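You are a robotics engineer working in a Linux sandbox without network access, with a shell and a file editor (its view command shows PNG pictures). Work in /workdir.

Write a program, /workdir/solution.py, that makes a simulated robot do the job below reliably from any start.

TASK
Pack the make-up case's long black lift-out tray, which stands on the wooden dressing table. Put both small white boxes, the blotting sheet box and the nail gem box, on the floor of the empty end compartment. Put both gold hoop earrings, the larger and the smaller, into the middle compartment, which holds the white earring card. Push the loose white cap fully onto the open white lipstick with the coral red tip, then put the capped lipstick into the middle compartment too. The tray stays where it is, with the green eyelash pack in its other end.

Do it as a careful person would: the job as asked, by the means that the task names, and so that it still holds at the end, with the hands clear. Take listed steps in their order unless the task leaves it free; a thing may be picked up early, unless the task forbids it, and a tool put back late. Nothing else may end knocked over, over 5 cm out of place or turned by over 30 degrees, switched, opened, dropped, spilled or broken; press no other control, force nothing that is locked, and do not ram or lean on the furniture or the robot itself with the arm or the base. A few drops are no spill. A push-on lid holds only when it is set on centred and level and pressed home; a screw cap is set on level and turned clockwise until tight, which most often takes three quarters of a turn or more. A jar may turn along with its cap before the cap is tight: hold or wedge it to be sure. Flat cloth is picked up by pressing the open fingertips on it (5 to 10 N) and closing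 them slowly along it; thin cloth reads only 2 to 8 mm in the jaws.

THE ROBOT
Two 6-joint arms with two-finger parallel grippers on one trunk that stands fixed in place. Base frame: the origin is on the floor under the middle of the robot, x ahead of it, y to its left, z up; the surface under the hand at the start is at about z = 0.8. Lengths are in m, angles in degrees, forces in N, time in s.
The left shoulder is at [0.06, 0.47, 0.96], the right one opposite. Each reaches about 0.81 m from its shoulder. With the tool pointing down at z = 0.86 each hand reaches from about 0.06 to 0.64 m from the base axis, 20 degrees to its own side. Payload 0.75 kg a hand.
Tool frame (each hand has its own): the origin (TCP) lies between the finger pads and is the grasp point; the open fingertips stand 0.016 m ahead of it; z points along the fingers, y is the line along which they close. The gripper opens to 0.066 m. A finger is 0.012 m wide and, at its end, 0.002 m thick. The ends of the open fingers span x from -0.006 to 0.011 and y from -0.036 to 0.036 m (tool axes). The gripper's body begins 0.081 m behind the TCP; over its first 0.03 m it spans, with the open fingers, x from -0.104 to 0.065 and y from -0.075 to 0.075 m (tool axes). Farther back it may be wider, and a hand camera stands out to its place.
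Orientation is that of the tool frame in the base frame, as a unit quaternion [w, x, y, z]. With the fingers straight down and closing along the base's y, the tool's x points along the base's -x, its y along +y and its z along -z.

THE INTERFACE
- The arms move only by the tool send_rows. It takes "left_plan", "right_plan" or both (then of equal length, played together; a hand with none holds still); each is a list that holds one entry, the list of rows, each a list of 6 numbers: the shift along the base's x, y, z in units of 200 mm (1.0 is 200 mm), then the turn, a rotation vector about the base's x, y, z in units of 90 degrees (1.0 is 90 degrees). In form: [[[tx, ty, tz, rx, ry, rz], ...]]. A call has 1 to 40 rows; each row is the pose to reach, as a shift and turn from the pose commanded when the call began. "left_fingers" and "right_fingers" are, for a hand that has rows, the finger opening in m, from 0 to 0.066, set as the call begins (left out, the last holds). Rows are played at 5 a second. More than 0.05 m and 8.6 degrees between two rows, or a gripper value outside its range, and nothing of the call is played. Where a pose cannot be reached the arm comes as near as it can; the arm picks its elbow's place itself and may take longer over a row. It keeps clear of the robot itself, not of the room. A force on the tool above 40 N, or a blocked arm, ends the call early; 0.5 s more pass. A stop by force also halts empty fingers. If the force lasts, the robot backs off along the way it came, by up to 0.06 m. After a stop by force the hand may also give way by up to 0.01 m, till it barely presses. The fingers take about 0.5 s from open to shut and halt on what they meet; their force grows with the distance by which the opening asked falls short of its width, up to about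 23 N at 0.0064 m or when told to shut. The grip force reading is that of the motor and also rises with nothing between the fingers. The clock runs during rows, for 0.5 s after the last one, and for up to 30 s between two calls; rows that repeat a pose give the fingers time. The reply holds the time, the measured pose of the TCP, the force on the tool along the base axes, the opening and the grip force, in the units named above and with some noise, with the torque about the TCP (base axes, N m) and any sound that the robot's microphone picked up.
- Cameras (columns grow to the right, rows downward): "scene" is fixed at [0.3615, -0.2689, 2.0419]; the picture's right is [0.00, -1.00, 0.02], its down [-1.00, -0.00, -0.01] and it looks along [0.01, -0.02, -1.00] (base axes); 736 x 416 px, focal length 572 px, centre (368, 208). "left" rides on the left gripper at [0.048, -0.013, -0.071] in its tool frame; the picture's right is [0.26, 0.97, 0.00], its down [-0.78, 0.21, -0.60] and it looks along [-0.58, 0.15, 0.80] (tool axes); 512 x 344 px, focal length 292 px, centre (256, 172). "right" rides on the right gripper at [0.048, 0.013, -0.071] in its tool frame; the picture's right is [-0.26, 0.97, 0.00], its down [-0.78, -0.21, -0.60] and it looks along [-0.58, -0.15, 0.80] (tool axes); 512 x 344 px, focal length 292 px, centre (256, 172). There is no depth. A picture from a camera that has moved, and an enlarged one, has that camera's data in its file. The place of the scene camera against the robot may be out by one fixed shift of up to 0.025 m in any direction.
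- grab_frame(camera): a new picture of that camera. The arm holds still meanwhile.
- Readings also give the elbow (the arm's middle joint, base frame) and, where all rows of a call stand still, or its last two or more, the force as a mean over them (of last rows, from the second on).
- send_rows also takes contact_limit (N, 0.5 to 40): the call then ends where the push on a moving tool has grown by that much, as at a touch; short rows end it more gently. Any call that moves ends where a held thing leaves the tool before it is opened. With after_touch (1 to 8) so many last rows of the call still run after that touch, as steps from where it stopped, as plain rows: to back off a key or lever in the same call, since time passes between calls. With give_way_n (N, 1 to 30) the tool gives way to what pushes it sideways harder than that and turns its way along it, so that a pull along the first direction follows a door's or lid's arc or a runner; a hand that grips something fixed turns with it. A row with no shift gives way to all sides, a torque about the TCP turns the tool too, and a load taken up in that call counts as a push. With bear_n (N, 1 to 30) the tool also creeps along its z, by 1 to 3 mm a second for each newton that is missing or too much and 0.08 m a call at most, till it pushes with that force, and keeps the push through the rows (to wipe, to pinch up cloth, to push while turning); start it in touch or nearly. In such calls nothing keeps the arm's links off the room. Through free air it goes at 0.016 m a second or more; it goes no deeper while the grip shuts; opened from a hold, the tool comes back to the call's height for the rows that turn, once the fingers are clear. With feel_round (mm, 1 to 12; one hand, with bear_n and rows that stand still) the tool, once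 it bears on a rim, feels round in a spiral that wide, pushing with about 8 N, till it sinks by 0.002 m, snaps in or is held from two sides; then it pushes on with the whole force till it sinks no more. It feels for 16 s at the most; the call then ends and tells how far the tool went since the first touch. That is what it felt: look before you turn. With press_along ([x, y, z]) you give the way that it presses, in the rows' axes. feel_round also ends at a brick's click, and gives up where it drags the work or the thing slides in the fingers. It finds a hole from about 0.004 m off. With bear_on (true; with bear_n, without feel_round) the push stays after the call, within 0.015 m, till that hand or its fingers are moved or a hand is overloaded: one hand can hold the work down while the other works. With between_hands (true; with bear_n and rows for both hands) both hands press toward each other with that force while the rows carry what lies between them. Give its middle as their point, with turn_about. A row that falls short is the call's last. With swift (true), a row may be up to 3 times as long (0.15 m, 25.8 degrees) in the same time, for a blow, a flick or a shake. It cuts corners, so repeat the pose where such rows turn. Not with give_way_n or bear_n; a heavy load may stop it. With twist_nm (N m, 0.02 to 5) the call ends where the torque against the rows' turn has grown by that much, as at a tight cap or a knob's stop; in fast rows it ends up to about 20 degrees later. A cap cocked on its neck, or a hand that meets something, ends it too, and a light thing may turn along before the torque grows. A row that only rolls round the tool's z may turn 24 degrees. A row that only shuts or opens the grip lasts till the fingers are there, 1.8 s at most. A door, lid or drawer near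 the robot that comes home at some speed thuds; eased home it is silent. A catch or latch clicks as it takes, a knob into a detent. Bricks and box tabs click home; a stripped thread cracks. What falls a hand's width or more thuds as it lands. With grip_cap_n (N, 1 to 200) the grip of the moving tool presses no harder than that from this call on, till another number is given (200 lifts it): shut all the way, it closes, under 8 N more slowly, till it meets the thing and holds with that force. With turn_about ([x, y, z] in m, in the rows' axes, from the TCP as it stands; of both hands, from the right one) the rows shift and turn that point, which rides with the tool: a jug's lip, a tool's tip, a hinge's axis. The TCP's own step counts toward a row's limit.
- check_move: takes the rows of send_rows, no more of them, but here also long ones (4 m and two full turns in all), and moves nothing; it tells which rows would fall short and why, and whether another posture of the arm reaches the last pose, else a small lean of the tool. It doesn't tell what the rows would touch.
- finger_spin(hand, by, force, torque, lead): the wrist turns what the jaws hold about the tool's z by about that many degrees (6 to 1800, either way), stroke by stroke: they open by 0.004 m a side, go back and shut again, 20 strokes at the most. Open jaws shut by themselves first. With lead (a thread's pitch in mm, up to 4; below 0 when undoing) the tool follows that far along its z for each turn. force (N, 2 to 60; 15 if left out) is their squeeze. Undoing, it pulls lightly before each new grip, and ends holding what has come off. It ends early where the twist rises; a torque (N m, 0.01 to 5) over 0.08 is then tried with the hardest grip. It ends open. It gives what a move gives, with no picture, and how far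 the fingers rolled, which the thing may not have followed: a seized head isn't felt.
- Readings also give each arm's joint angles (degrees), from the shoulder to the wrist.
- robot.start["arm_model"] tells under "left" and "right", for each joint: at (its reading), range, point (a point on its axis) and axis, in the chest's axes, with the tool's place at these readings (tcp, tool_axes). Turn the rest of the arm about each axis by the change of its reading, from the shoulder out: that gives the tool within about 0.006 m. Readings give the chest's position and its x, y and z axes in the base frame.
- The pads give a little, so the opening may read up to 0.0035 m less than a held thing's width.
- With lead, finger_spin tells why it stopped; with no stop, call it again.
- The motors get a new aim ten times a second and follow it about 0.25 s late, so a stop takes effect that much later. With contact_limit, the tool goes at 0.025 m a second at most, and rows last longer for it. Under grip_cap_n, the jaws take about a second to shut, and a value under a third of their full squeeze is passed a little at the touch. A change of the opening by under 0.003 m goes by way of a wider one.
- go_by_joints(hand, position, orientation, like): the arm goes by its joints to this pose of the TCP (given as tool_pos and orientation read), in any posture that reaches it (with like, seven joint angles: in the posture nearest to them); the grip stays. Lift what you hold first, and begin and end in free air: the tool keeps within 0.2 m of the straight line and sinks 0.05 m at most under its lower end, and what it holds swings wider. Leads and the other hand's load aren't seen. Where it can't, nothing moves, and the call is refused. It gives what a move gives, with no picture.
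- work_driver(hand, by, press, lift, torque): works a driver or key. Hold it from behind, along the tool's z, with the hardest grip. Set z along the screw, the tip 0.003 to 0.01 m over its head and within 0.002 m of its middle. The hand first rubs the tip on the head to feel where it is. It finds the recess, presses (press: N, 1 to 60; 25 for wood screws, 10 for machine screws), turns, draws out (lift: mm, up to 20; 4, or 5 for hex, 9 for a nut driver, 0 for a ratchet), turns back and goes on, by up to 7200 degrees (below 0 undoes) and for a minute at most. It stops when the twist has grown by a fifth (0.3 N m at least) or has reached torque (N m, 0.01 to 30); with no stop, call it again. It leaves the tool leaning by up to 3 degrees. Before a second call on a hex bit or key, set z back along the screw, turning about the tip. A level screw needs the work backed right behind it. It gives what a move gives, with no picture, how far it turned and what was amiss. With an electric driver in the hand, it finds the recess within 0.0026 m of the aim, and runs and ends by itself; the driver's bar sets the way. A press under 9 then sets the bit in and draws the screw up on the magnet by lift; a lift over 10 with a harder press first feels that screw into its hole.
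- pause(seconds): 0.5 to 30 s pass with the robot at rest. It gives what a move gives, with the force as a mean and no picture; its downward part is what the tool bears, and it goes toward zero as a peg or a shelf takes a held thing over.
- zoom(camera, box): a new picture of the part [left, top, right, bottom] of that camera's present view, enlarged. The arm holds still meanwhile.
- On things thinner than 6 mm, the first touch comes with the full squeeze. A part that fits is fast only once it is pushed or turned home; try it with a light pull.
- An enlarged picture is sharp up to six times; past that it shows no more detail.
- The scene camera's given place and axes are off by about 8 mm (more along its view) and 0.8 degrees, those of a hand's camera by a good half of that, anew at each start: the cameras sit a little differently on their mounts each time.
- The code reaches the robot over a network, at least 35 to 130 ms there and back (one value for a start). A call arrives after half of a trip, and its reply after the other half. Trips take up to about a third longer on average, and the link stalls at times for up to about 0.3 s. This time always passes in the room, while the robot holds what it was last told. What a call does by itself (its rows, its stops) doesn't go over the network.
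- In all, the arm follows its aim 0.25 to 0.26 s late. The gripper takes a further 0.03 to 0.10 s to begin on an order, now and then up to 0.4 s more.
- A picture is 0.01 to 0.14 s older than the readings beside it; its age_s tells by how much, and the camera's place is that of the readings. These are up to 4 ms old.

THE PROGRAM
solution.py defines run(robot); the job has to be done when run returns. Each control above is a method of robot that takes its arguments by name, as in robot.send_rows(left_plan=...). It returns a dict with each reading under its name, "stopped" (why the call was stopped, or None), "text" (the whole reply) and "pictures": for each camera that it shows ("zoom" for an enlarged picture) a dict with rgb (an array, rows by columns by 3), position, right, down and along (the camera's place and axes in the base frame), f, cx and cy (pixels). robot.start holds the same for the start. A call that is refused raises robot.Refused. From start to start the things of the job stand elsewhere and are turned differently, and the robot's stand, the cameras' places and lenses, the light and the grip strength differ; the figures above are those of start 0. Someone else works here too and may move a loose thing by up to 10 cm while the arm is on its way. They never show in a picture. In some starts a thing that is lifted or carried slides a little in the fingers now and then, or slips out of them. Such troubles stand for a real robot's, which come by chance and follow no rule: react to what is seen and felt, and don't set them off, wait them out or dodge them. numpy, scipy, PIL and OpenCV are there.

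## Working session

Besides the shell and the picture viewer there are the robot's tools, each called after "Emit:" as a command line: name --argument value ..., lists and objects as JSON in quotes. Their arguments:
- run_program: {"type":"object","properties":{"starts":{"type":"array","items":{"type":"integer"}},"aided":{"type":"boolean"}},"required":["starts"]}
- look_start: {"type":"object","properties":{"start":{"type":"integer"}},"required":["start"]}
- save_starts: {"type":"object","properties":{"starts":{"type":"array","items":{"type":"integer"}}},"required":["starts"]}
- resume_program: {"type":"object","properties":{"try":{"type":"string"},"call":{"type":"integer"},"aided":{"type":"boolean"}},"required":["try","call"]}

Start 0 reads:
time: 0.0
left_tool_pos: [0.3962, 0.4707, 1.0642]
left_orientation: [-0.005, 0.0, 1.0, 0.0]
left_contact_force: [-0.1, 0.6, -0.5]
left_moment: [-0.02, -0.03, -0.02]
left_opening: 0.066
left_finger_force: 0.1
left_joint angles: [-0.1, -4.0, 0.0, 93.9, 0.0, 90.8, -0.2]
left_elbow: [0.098, 0.4701, 1.263]
right_tool_pos: [0.2619, -0.4095, 1.0695]
right_orientation: [-0.002, -0.001, 1.0, 0.0]
right_contact_force: [0.3, 0.1, -0.3]
right_moment: [-0.05, 0.05, -0.02]
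right_opening: 0.066
right_finger_force: 0.1
right_joint angles: [16.5, -27.9, 0.0, 114.7, 0.1, 93.5, 16.4]
right_elbow: [-0.0241, -0.495, 1.2529]
chest position: [0.0001, -0.0, 0.96]
chest axes: [[1.0, 0.0, 0.0], [0.0, 1.0, 0.0], [0.0, 0.0, 1.0]]
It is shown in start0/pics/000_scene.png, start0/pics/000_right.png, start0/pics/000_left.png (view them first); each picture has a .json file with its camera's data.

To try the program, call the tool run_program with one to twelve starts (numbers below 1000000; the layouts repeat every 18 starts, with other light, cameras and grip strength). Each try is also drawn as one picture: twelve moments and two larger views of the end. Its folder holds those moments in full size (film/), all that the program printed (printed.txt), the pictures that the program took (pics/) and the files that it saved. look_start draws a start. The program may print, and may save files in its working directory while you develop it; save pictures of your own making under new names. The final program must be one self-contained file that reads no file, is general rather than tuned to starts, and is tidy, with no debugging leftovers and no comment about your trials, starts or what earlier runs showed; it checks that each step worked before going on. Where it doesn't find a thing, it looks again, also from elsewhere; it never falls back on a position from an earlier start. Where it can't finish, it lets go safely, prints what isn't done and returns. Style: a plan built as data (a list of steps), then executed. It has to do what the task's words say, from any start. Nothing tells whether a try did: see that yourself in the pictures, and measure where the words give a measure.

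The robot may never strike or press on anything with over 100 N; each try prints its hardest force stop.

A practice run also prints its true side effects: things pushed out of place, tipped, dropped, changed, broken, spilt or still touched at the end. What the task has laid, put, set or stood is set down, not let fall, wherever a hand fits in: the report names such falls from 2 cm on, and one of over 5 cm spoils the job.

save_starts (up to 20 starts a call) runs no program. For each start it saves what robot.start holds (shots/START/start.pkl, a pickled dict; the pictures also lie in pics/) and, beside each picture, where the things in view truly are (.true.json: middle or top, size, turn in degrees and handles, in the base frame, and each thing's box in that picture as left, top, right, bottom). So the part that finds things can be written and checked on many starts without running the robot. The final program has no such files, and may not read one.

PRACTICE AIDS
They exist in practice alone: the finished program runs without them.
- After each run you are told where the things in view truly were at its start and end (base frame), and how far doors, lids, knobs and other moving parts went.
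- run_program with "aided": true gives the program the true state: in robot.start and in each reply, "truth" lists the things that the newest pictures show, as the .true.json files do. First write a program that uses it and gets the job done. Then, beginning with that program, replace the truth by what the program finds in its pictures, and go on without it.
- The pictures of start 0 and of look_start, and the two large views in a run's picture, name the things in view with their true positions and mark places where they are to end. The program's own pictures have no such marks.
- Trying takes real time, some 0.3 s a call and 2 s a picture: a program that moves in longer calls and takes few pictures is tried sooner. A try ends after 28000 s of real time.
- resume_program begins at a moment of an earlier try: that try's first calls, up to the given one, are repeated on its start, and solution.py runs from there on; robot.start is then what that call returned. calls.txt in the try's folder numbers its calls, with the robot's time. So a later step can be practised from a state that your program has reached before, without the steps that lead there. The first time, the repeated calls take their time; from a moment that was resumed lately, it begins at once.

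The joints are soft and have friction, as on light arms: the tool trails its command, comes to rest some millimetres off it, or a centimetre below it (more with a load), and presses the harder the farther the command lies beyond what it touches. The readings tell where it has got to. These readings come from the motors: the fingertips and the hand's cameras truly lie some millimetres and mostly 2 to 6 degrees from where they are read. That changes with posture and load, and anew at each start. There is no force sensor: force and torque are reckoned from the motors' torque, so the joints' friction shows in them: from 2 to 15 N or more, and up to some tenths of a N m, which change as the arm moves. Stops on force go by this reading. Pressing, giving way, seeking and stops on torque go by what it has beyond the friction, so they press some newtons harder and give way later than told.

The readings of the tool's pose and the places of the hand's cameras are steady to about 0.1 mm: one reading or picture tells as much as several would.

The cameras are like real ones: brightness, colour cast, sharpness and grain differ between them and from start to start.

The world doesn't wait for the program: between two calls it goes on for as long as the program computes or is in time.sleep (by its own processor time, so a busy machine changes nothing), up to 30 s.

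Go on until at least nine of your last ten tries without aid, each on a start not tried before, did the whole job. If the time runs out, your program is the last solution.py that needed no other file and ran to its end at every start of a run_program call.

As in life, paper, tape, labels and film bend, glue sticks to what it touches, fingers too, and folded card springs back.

```bash
cd /workdir && ls -laR . | head -50 && cat start0/pics/*.json | head -150; nproc; free -g; python3 -c "import cv2, numpy, scipy, PIL; print(cv2.__version__, numpy.__version__, scipy.__version__, PIL.__version__)"
```

```text
.:
total 16
drwxr-xr-x  4 agent agent 4096 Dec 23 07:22 .
drwxr-xr-x 22 root  root  4096 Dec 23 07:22 ..
drwxr-xr-x  2 agent agent 4096 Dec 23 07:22 pics
drwxr-xr-x  3 agent agent 4096 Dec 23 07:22 start0

./pics:
total 8
drwxr-xr-x 2 agent agent 4096 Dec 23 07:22 .
drwxr-xr-x 4 agent agent 4096 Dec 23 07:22 ..

./start0:
total 12
drwxr-xr-x 3 agent agent 4096 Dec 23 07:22 .
drwxr-xr-x 4 agent agent 4096 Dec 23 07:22 ..
drwxr-xr-x 2 agent agent 4096 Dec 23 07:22 pics

./start0/pics:
total 988
drwxr-xr-x 2 agent agent   4096 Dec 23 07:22 .
drwxr-xr-x 3 agent agent   4096 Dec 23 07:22 ..
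-rw-r--r-- 1 agent agent    198 Jan  1  1970 000_left.json
-rw-r--r-- 1 agent agent 249532 Jan  1  1970 000_left.png
-rw-r--r-- 1 agent agent    200 Jan  1  1970 000_right.json
-rw-r--r-- 1 agent agent 276975 Jan  1  1970 000_right.png
-rw-r--r-- 1 agent agent    196 Jan  1  1970 000_scene.json
-rw-r--r-- 1 agent agent 462706 Jan  1  1970 000_scene.png
{"position": [0.3486, 0.4567, 1.1348], "right": [-0.2553, 0.9668, 0.0022], "down": [0.7829, 0.2054, 0.5873], "along": [0.5674, 0.1517, -0.8094], "f": 292.4, "cx": 256.0, "cy": 172.0, "age_s": 0.024}{"position": [0.2139, -0.3974, 1.1412], "right": [0.2542, 0.9672, -0.0013], "down": [0.7792, -0.2039, 0.5927], "along": [0.573, -0.1516, -0.8054], "f": 292.4, "cx": 256.0, "cy": 172.0, "age_s": 0.022}{"position": [0.3615, -0.2689, 2.0419], "right": [0.0, -0.9998, 0.0175], "down": [-0.9999, -0.0002, -0.01], "along": [0.01, -0.0175, -0.9998], "f": 571.5, "cx": 368.0, "cy": 208.0, "age_s": 0.029}2
               total        used        free      shared  buff/cache   available
Mem:               3           0           3           0           0           3
Swap:              0           0           0
4.12.0 2.3.5 1.16.1 12.3.0
```

View /workdir/start0/pics/000_scene.png

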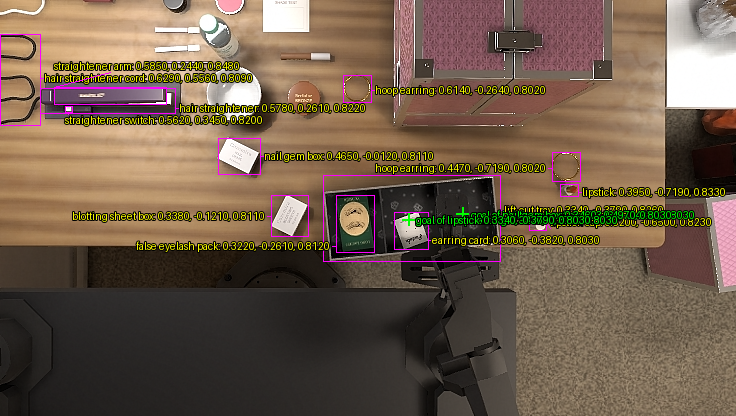

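View /workdir/start0/pics/000_right.png

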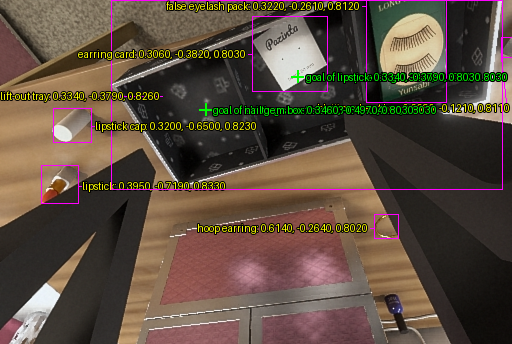

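View /workdir/start0/pics/000_left.png

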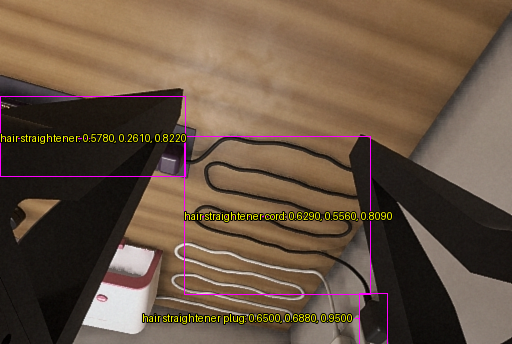

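Emit:
save_starts --starts '[0,1,2,3,4,5,6,7,8,9,10,11,12,13,14,15,16,17]'

```text
shots/0: start.pkl, pics/000_scene.true.json, pics/000_right.true.json, pics/000_left.true.json
shots/1: start.pkl, pics/000_scene.true.json, pics/000_right.true.json, pics/000_left.true.json
shots/2: start.pkl, pics/000_scene.true.json, pics/000_right.true.json, pics/000_left.true.json
shots/3: start.pkl, pics/000_scene.true.json, pics/000_right.true.json, pics/000_left.true.json
shots/4: start.pkl, pics/000_scene.true.json, pics/000_right.true.json, pics/000_left.true.json
shots/5: start.pkl, pics/000_scene.true.json, pics/000_right.true.json, pics/000_left.true.json
shots/6: start.pkl, pics/000_scene.true.json, pics/000_right.true.json, pics/000_left.true.json
shots/7: start.pkl, pics/000_scene.true.json, pics/000_right.true.json, pics/000_left.true.json
shots/8: start.pkl, pics/000_scene.true.json, pics/000_right.true.json, pics/000_left.true.json
shots/9: start.pkl, pics/000_scene.true.json, pics/000_right.true.json, pics/000_left.true.json
shots/10: start.pkl, pics/000_scene.true.json, pics/000_right.true.json, pics/000_left.true.json
shots/11: start.pkl, pics/000_scene.true.json, pics/000_right.true.json, pics/000_left.true.json
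shots/12: start.pkl, pics/000_scene.true.json, pics/000_right.true.json, pics/000_left.true.json
shots/13: start.pkl, pics/000_scene.true.json, pics/000_right.true.json, pics/000_left.true.json
shots/14: start.pkl, pics/000_scene.true.json, pics/000_right.true.json, pics/000_left.true.json
shots/15: start.pkl, pics/000_scene.true.json, pics/000_right.true.json, pics/000_left.true.json
shots/16: start.pkl, pics/000_scene.true.json, pics/000_right.true.json, pics/000_left.true.json
shots/17: start.pkl, pics/000_scene.true.json, pics/000_right.true.json, pics/000_left.true.json
```

```bash
cd /workdir && ls -la . shots shots/0 shots/0/pics && cat shots/0/pics/000_scene.true.json && python3 -c "
import pickle
d=pickle.load(open('shots/0/start.pkl','rb'))
for k,v in d.items():
    if k=='pictures':
        for c,p in v.items():
            print(c,{kk:(vv.shape if hasattr(vv,'shape') else vv) for kk,vv in p.items()})
    else: print(k,repr(v))
"
```

```text
.:
total 20
drwxr-xr-x  5 agent agent 4096 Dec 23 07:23 .
drwxr-xr-x 22 root  root  4096 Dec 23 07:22 ..
drwxr-xr-x  2 agent agent 4096 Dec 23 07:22 pics
drwxr-xr-x 20 agent agent 4096 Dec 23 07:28 shots
drwxr-xr-x  3 agent agent 4096 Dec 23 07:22 start0

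shots:
total 80
drwxr-xr-x 20 agent agent 4096 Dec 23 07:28 .
drwxr-xr-x  5 agent agent 4096 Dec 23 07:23 ..
drwxr-xr-x  3 agent agent 4096 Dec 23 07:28 0
drwxr-xr-x  3 agent agent 4096 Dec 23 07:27 1
drwxr-xr-x  3 agent agent 4096 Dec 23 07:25 10
drwxr-xr-x  3 agent agent 4096 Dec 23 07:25 11
drwxr-xr-x  3 agent agent 4096 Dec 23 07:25 12
drwxr-xr-x  3 agent agent 4096 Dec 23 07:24 13
drwxr-xr-x  3 agent agent 4096 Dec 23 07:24 14
drwxr-xr-x  3 agent agent 4096 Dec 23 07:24 15
drwxr-xr-x  3 agent agent 4096 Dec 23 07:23 16
drwxr-xr-x  3 agent agent 4096 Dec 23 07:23 17
drwxr-xr-x  3 agent agent 4096 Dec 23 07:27 2
drwxr-xr-x  3 agent agent 4096 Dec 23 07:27 3
drwxr-xr-x  3 agent agent 4096 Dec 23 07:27 4
drwxr-xr-x  3 agent agent 4096 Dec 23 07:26 5
drwxr-xr-x  3 agent agent 4096 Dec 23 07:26 6
drwxr-xr-x  3 agent agent 4096 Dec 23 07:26 7
drwxr-xr-x  3 agent agent 4096 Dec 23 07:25 8
drwxr-xr-x  3 agent agent 4096 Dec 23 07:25 9

shots/0:
total 1948
drwxr-xr-x  3 agent agent    4096 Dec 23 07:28 .
drwxr-xr-x 20 agent agent    4096 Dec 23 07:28 ..
drwxr-xr-x  2 agent agent    4096 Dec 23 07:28 pics
-rw-r--r--  1 agent agent 1979978 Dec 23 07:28 start.pkl

shots/0/pics:
total 988
drwxr-xr-x 2 agent agent   4096 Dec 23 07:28 .
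drwxr-xr-x 3 agent agent   4096 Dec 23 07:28 ..
-rw-r--r-- 1 agent agent    198 Jan  1  1970 000_left.json
-rw-r--r-- 1 agent agent 259532 Jan  1  1970 000_left.png
-rw-r--r-- 1 agent agent   2520 Jan  1  1970 000_left.true.json
-rw-r--r-- 1 agent agent    200 Jan  1  1970 000_right.json
-rw-r--r-- 1 agent agent 271908 Jan  1  1970 000_right.png
-rw-r--r-- 1 agent agent   2627 Jan  1  1970 000_right.true.json
-rw-r--r-- 1 agent agent    196 Jan  1  1970 000_scene.json
-rw-r--r-- 1 agent agent 440366 Jan  1  1970 000_scene.png
-rw-r--r-- 1 agent agent   2802 Jan  1  1970 000_scene.true.json
{"time_s": 0.0, "things": [{"name": "blotting sheet box", "centre": [0.338, -0.121, 0.811], "size": [0.074, 0.05, 0.022], "yaw": -26.0, "tilt": 0, "foot_top_z": [0.8, 0.822], "box": [271, 195, 308, 236]}, {"name": "lift-out tray card compartment", "top": [0.346, -0.497, 0.803], "size": [0.108, 0.134], "yaw": 96.0}, {"name": "nail gem box", "centre": [0.465, -0.012, 0.811], "size": [0.074, 0.05, 0.022], "yaw": -116.0, "tilt": 0, "foot_top_z": [0.8, 0.822], "box": [218, 138, 260, 174]}, {"name": "hoop earring", "centre": [0.447, -0.719, 0.802], "size": [0.062, 0.062, 0.003], "yaw": 176.0, "tilt": 0, "foot_top_z": [0.8, 0.803], "box": [552, 152, 580, 181]}, {"name": "lift-out tray jewellery compartment", "top": [0.334, -0.379, 0.803], "size": [0.108, 0.134], "yaw": 96.0}, {"name": "hoop earring", "centre": [0.614, -0.264, 0.802], "size": [0.06, 0.06, 0.003], "yaw": 33.0, "tilt": 0, "foot_top_z": [0.8, 0.803], "box": [343, 75, 371, 102]}, {"name": "lipstick", "centre": [0.395, -0.719, 0.833], "size": [0.02, 0.02, 0.067], "yaw": -56.0, "tilt": 0, "foot_top_z": [0.8, 0.867], "box": [560, 184, 578, 196]}, {"name": "lift-out tray", "centre": [0.334, -0.379, 0.826], "size": [0.356, 0.143, 0.052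], "yaw": 96.0, "tilt": 0, "foot_top_z": [0.8, 0.852], "box": [323, 175, 500, 261]}, {"name": "earring card", "centre": [0.306, -0.382, 0.803], "size": [0.056, 0.066, 0.001], "yaw": 110.0, "tilt": 0, "foot_top_z": [0.803, 0.804], "box": [394, 212, 428, 249]}, {"name": "false eyelash pack", "centre": [0.322, -0.261, 0.812], "size": [0.068, 0.115, 0.018], "yaw": 98.0, "tilt": 0, "foot_top_z": [0.803, 0.821], "box": [336, 195, 374, 252]}, {"name": "straightener switch", "centre": [0.562, 0.345, 0.82], "handles": [[0.562, 0.345, 0.821]], "moves": "slides", "axis": [0.0, -1.0, 0.0], "now": 0.0, "shut_open": [0.0, 0.01], "box": [65, 106, 72, 112]}, {"name": "lipstick cap", "centre": [0.32, -0.65, 0.823], "size": [0.021, 0.021, 0.047], "yaw": -90.0, "tilt": 0, "foot_top_z": [0.8, 0.847], "box": [529, 220, 546, 230]}, {"name": "hair straightener plug", "centre": [0.65, 0.688, 0.95], "size": [0.036, 0.04, 0.043], "yaw": 0.0, "tilt": 90, "foot_top_z": [0.93, 0.97]}, {"name": "hair straightener cord", "centre": [0.629, 0.556, 0.809], "corners": [[0.711, 0.434, 0.803], [0.706, 0.665, 0.812], [0.539, 0.662, 0.803], [0.585, 0.399, 0.82]], "top_z": 0.92, "box": [0, 34, 40, 125]}, {"name": "hair straightener", "centre": [0.578, 0.261, 0.822], "size": [0.272, 0.047, 0.036], "yaw": -90.0, "tilt": 0, "foot_top_z": [0.804, 0.84], "box": [40, 88, 175, 113]}, {"name": "straightener arm", "centre": [0.585, 0.244, 0.848], "handles": [[0.585, 0.262, 0.854]], "moves": "turns", "axis": [1.0, 0.0, 0.0], "pivot": [0.585, 0.382, 0.83], "now": -0.0, "shut_open": [0.0, 7.0], "box": [54, 87, 166, 104]}]}stopped None
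text 'time: 0.0\nleft_tool_pos: [0.3962, 0.4707, 1.0642]\nleft_orientation: [-0.005, 0.0, 1.0, 0.0]\nleft_contact_force: [-0.1, 0.6, -0.5]\nleft_moment: [-0.02, -0.03, -0.02]\nleft_opening: 0.066\nleft_finger_force: 0.1\nleft_joint angles: [-0.1, -4.0, 0.0, 93.9, 0.0, 90.8, -0.2]\nleft_elbow: [0.098, 0.4701, 1.263]\nright_tool_pos: [0.2619, -0.4095, 1.0695]\nright_orientation: [-0.002, -0.001, 1.0, 0.0]\nright_contact_force: [0.3, 0.1, -0.3]\nright_moment: [-0.05, 0.05, -0.02]\nright_opening: 0.066\nright_finger_force: 0.1\nright_joint angles: [16.5, -27.9, 0.0, 114.7, 0.1, 93.5, 16.4]\nright_elbow: [-0.0241, -0.495, 1.2529]\nchest position: [0.0001, -0.0, 0.96]\nchest axes: [[1.0, 0.0, 0.0], [0.0, 1.0, 0.0], [0.0, 0.0, 1.0]]'
time 0.0
left_tool_pos [0.3962, 0.4707, 1.0642]
left_orientation [-0.005, 0.0, 1.0, 0.0]
left_contact_force [-0.1, 0.6, -0.5]
left_moment [-0.02, -0.03, -0.02]
left_opening 0.066
left_finger_force 0.1
left_joint angles [-0.1, -4.0, 0.0, 93.9, 0.0, 90.8, -0.2]
left_elbow [0.098, 0.4701, 1.263]
right_tool_pos [0.2619, -0.4095, 1.0695]
right_orientation [-0.002, -0.001, 1.0, 0.0]
right_contact_force [0.3, 0.1, -0.3]
right_moment [-0.05, 0.05, -0.02]
right_opening 0.066
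right_finger_force 0.1
right_joint angles [16.5, -27.9, 0.0, 114.7, 0.1, 93.5, 16.4]
right_elbow [-0.0241, -0.495, 1.2529]
chest position [0.0001, -0.0, 0.96]
chest axes [[1.0, 0.0, 0.0], [0.0, 1.0, 0.0], [0.0, 0.0, 1.0]]
scene {'position': (3,), 'right': (3,), 'down': (3,), 'along': (3,), 'f': 571.5, 'cx': 368.0, 'cy': 208.0, 'age_s': 0.029, 'rgb': (416, 736, 3)}
right {'position': (3,), 'right': (3,), 'down': (3,), 'along': (3,), 'f': 292.4, 'cx': 256.0, 'cy': 172.0, 'age_s': 0.022, 'rgb': (344, 512, 3)}
left {'position': (3,), 'right': (3,), 'down': (3,), 'along': (3,), 'f': 292.4, 'cx': 256.0, 'cy': 172.0, 'age_s': 0.024, 'rgb': (344, 512, 3)}
arm_model {'left': {'at': [-0.1, -4.01, 0.0, 93.9, 0.02, 90.78, -0.18], 'range': [[-175.0, 175.0], [-104.0, 70.0], [0.0, 0.0], [2.0, 178.0], [-175.0, 175.0], [-105.0, 126.0], [-175.0, 175.0]], 'point': [[0.06, 0.47, -0.0481], [0.06, 0.47, 0.0], [0.06, 0.47, 0.0], [0.0984, 0.4701, 0.3034], [0.2984, 0.4704, 0.3038], [0.3984, 0.4706, 0.304], [0.3972, 0.4706, 0.1993]], 'axis': [[0.0, 0.0, -1.0], [-0.0018, 1.0, 0.0], [0.0, 0.0, 0.0], [-0.0018, 1.0, 0.0], [-1.0, -0.0018, -0.0019], [-0.0018, 1.0, -0.0003], [0.0117, 0.0003, 0.9999]], 'slides': [False, False, False, False, False, False, False], 'tcp': [0.3962, 0.4706, 0.1043], 'tool_axes': [[-0.9999, 0.0005, 0.0109], [0.0005, 1.0, -0.0003], [-0.0109, -0.0003, -0.9999]]}, 'right': {'at': [16.54, -27.92, 0.0, 114.74, 0.1, 93.46, 16.36], 'range': [[-175.0, 175.0], [-104.0, 70.0], [0.0, 0.0], [2.0, 178.0], [-175.0, 175.0], [-105.0, 126.0], [-175.0, 175.0]], 'point': [[0.06, -0.47, -0.048], [0.06, -0.47, 0.0], [0.06, -0.47, 0.0], [-0.0242, -0.495, 0.293], [0.1672, -0.4382, 0.3041], [0.2629, -0.4097, 0.3096], [0.2624, -0.4097, 0.2049]], 'axis': [[0.0, 0.0, 1.0], [-0.2847, 0.9586, 0.0], [0.0,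 0.0, 0.0], [-0.2847, 0.9586, 0.0], [0.9571, 0.2843, 0.0556], [-0.2848, 0.9586, 0.0018], [-0.005, 0.0004, -1.0]], 'slides': [False, False, False, False, False, False, False], 'tcp': [0.262, -0.4097, 0.1099], 'tool_axes': [[-1.0, -0.0025, 0.0043], [-0.0025, 1.0, 0.0004], [-0.0043, 0.0004, -1.0]]}}
```

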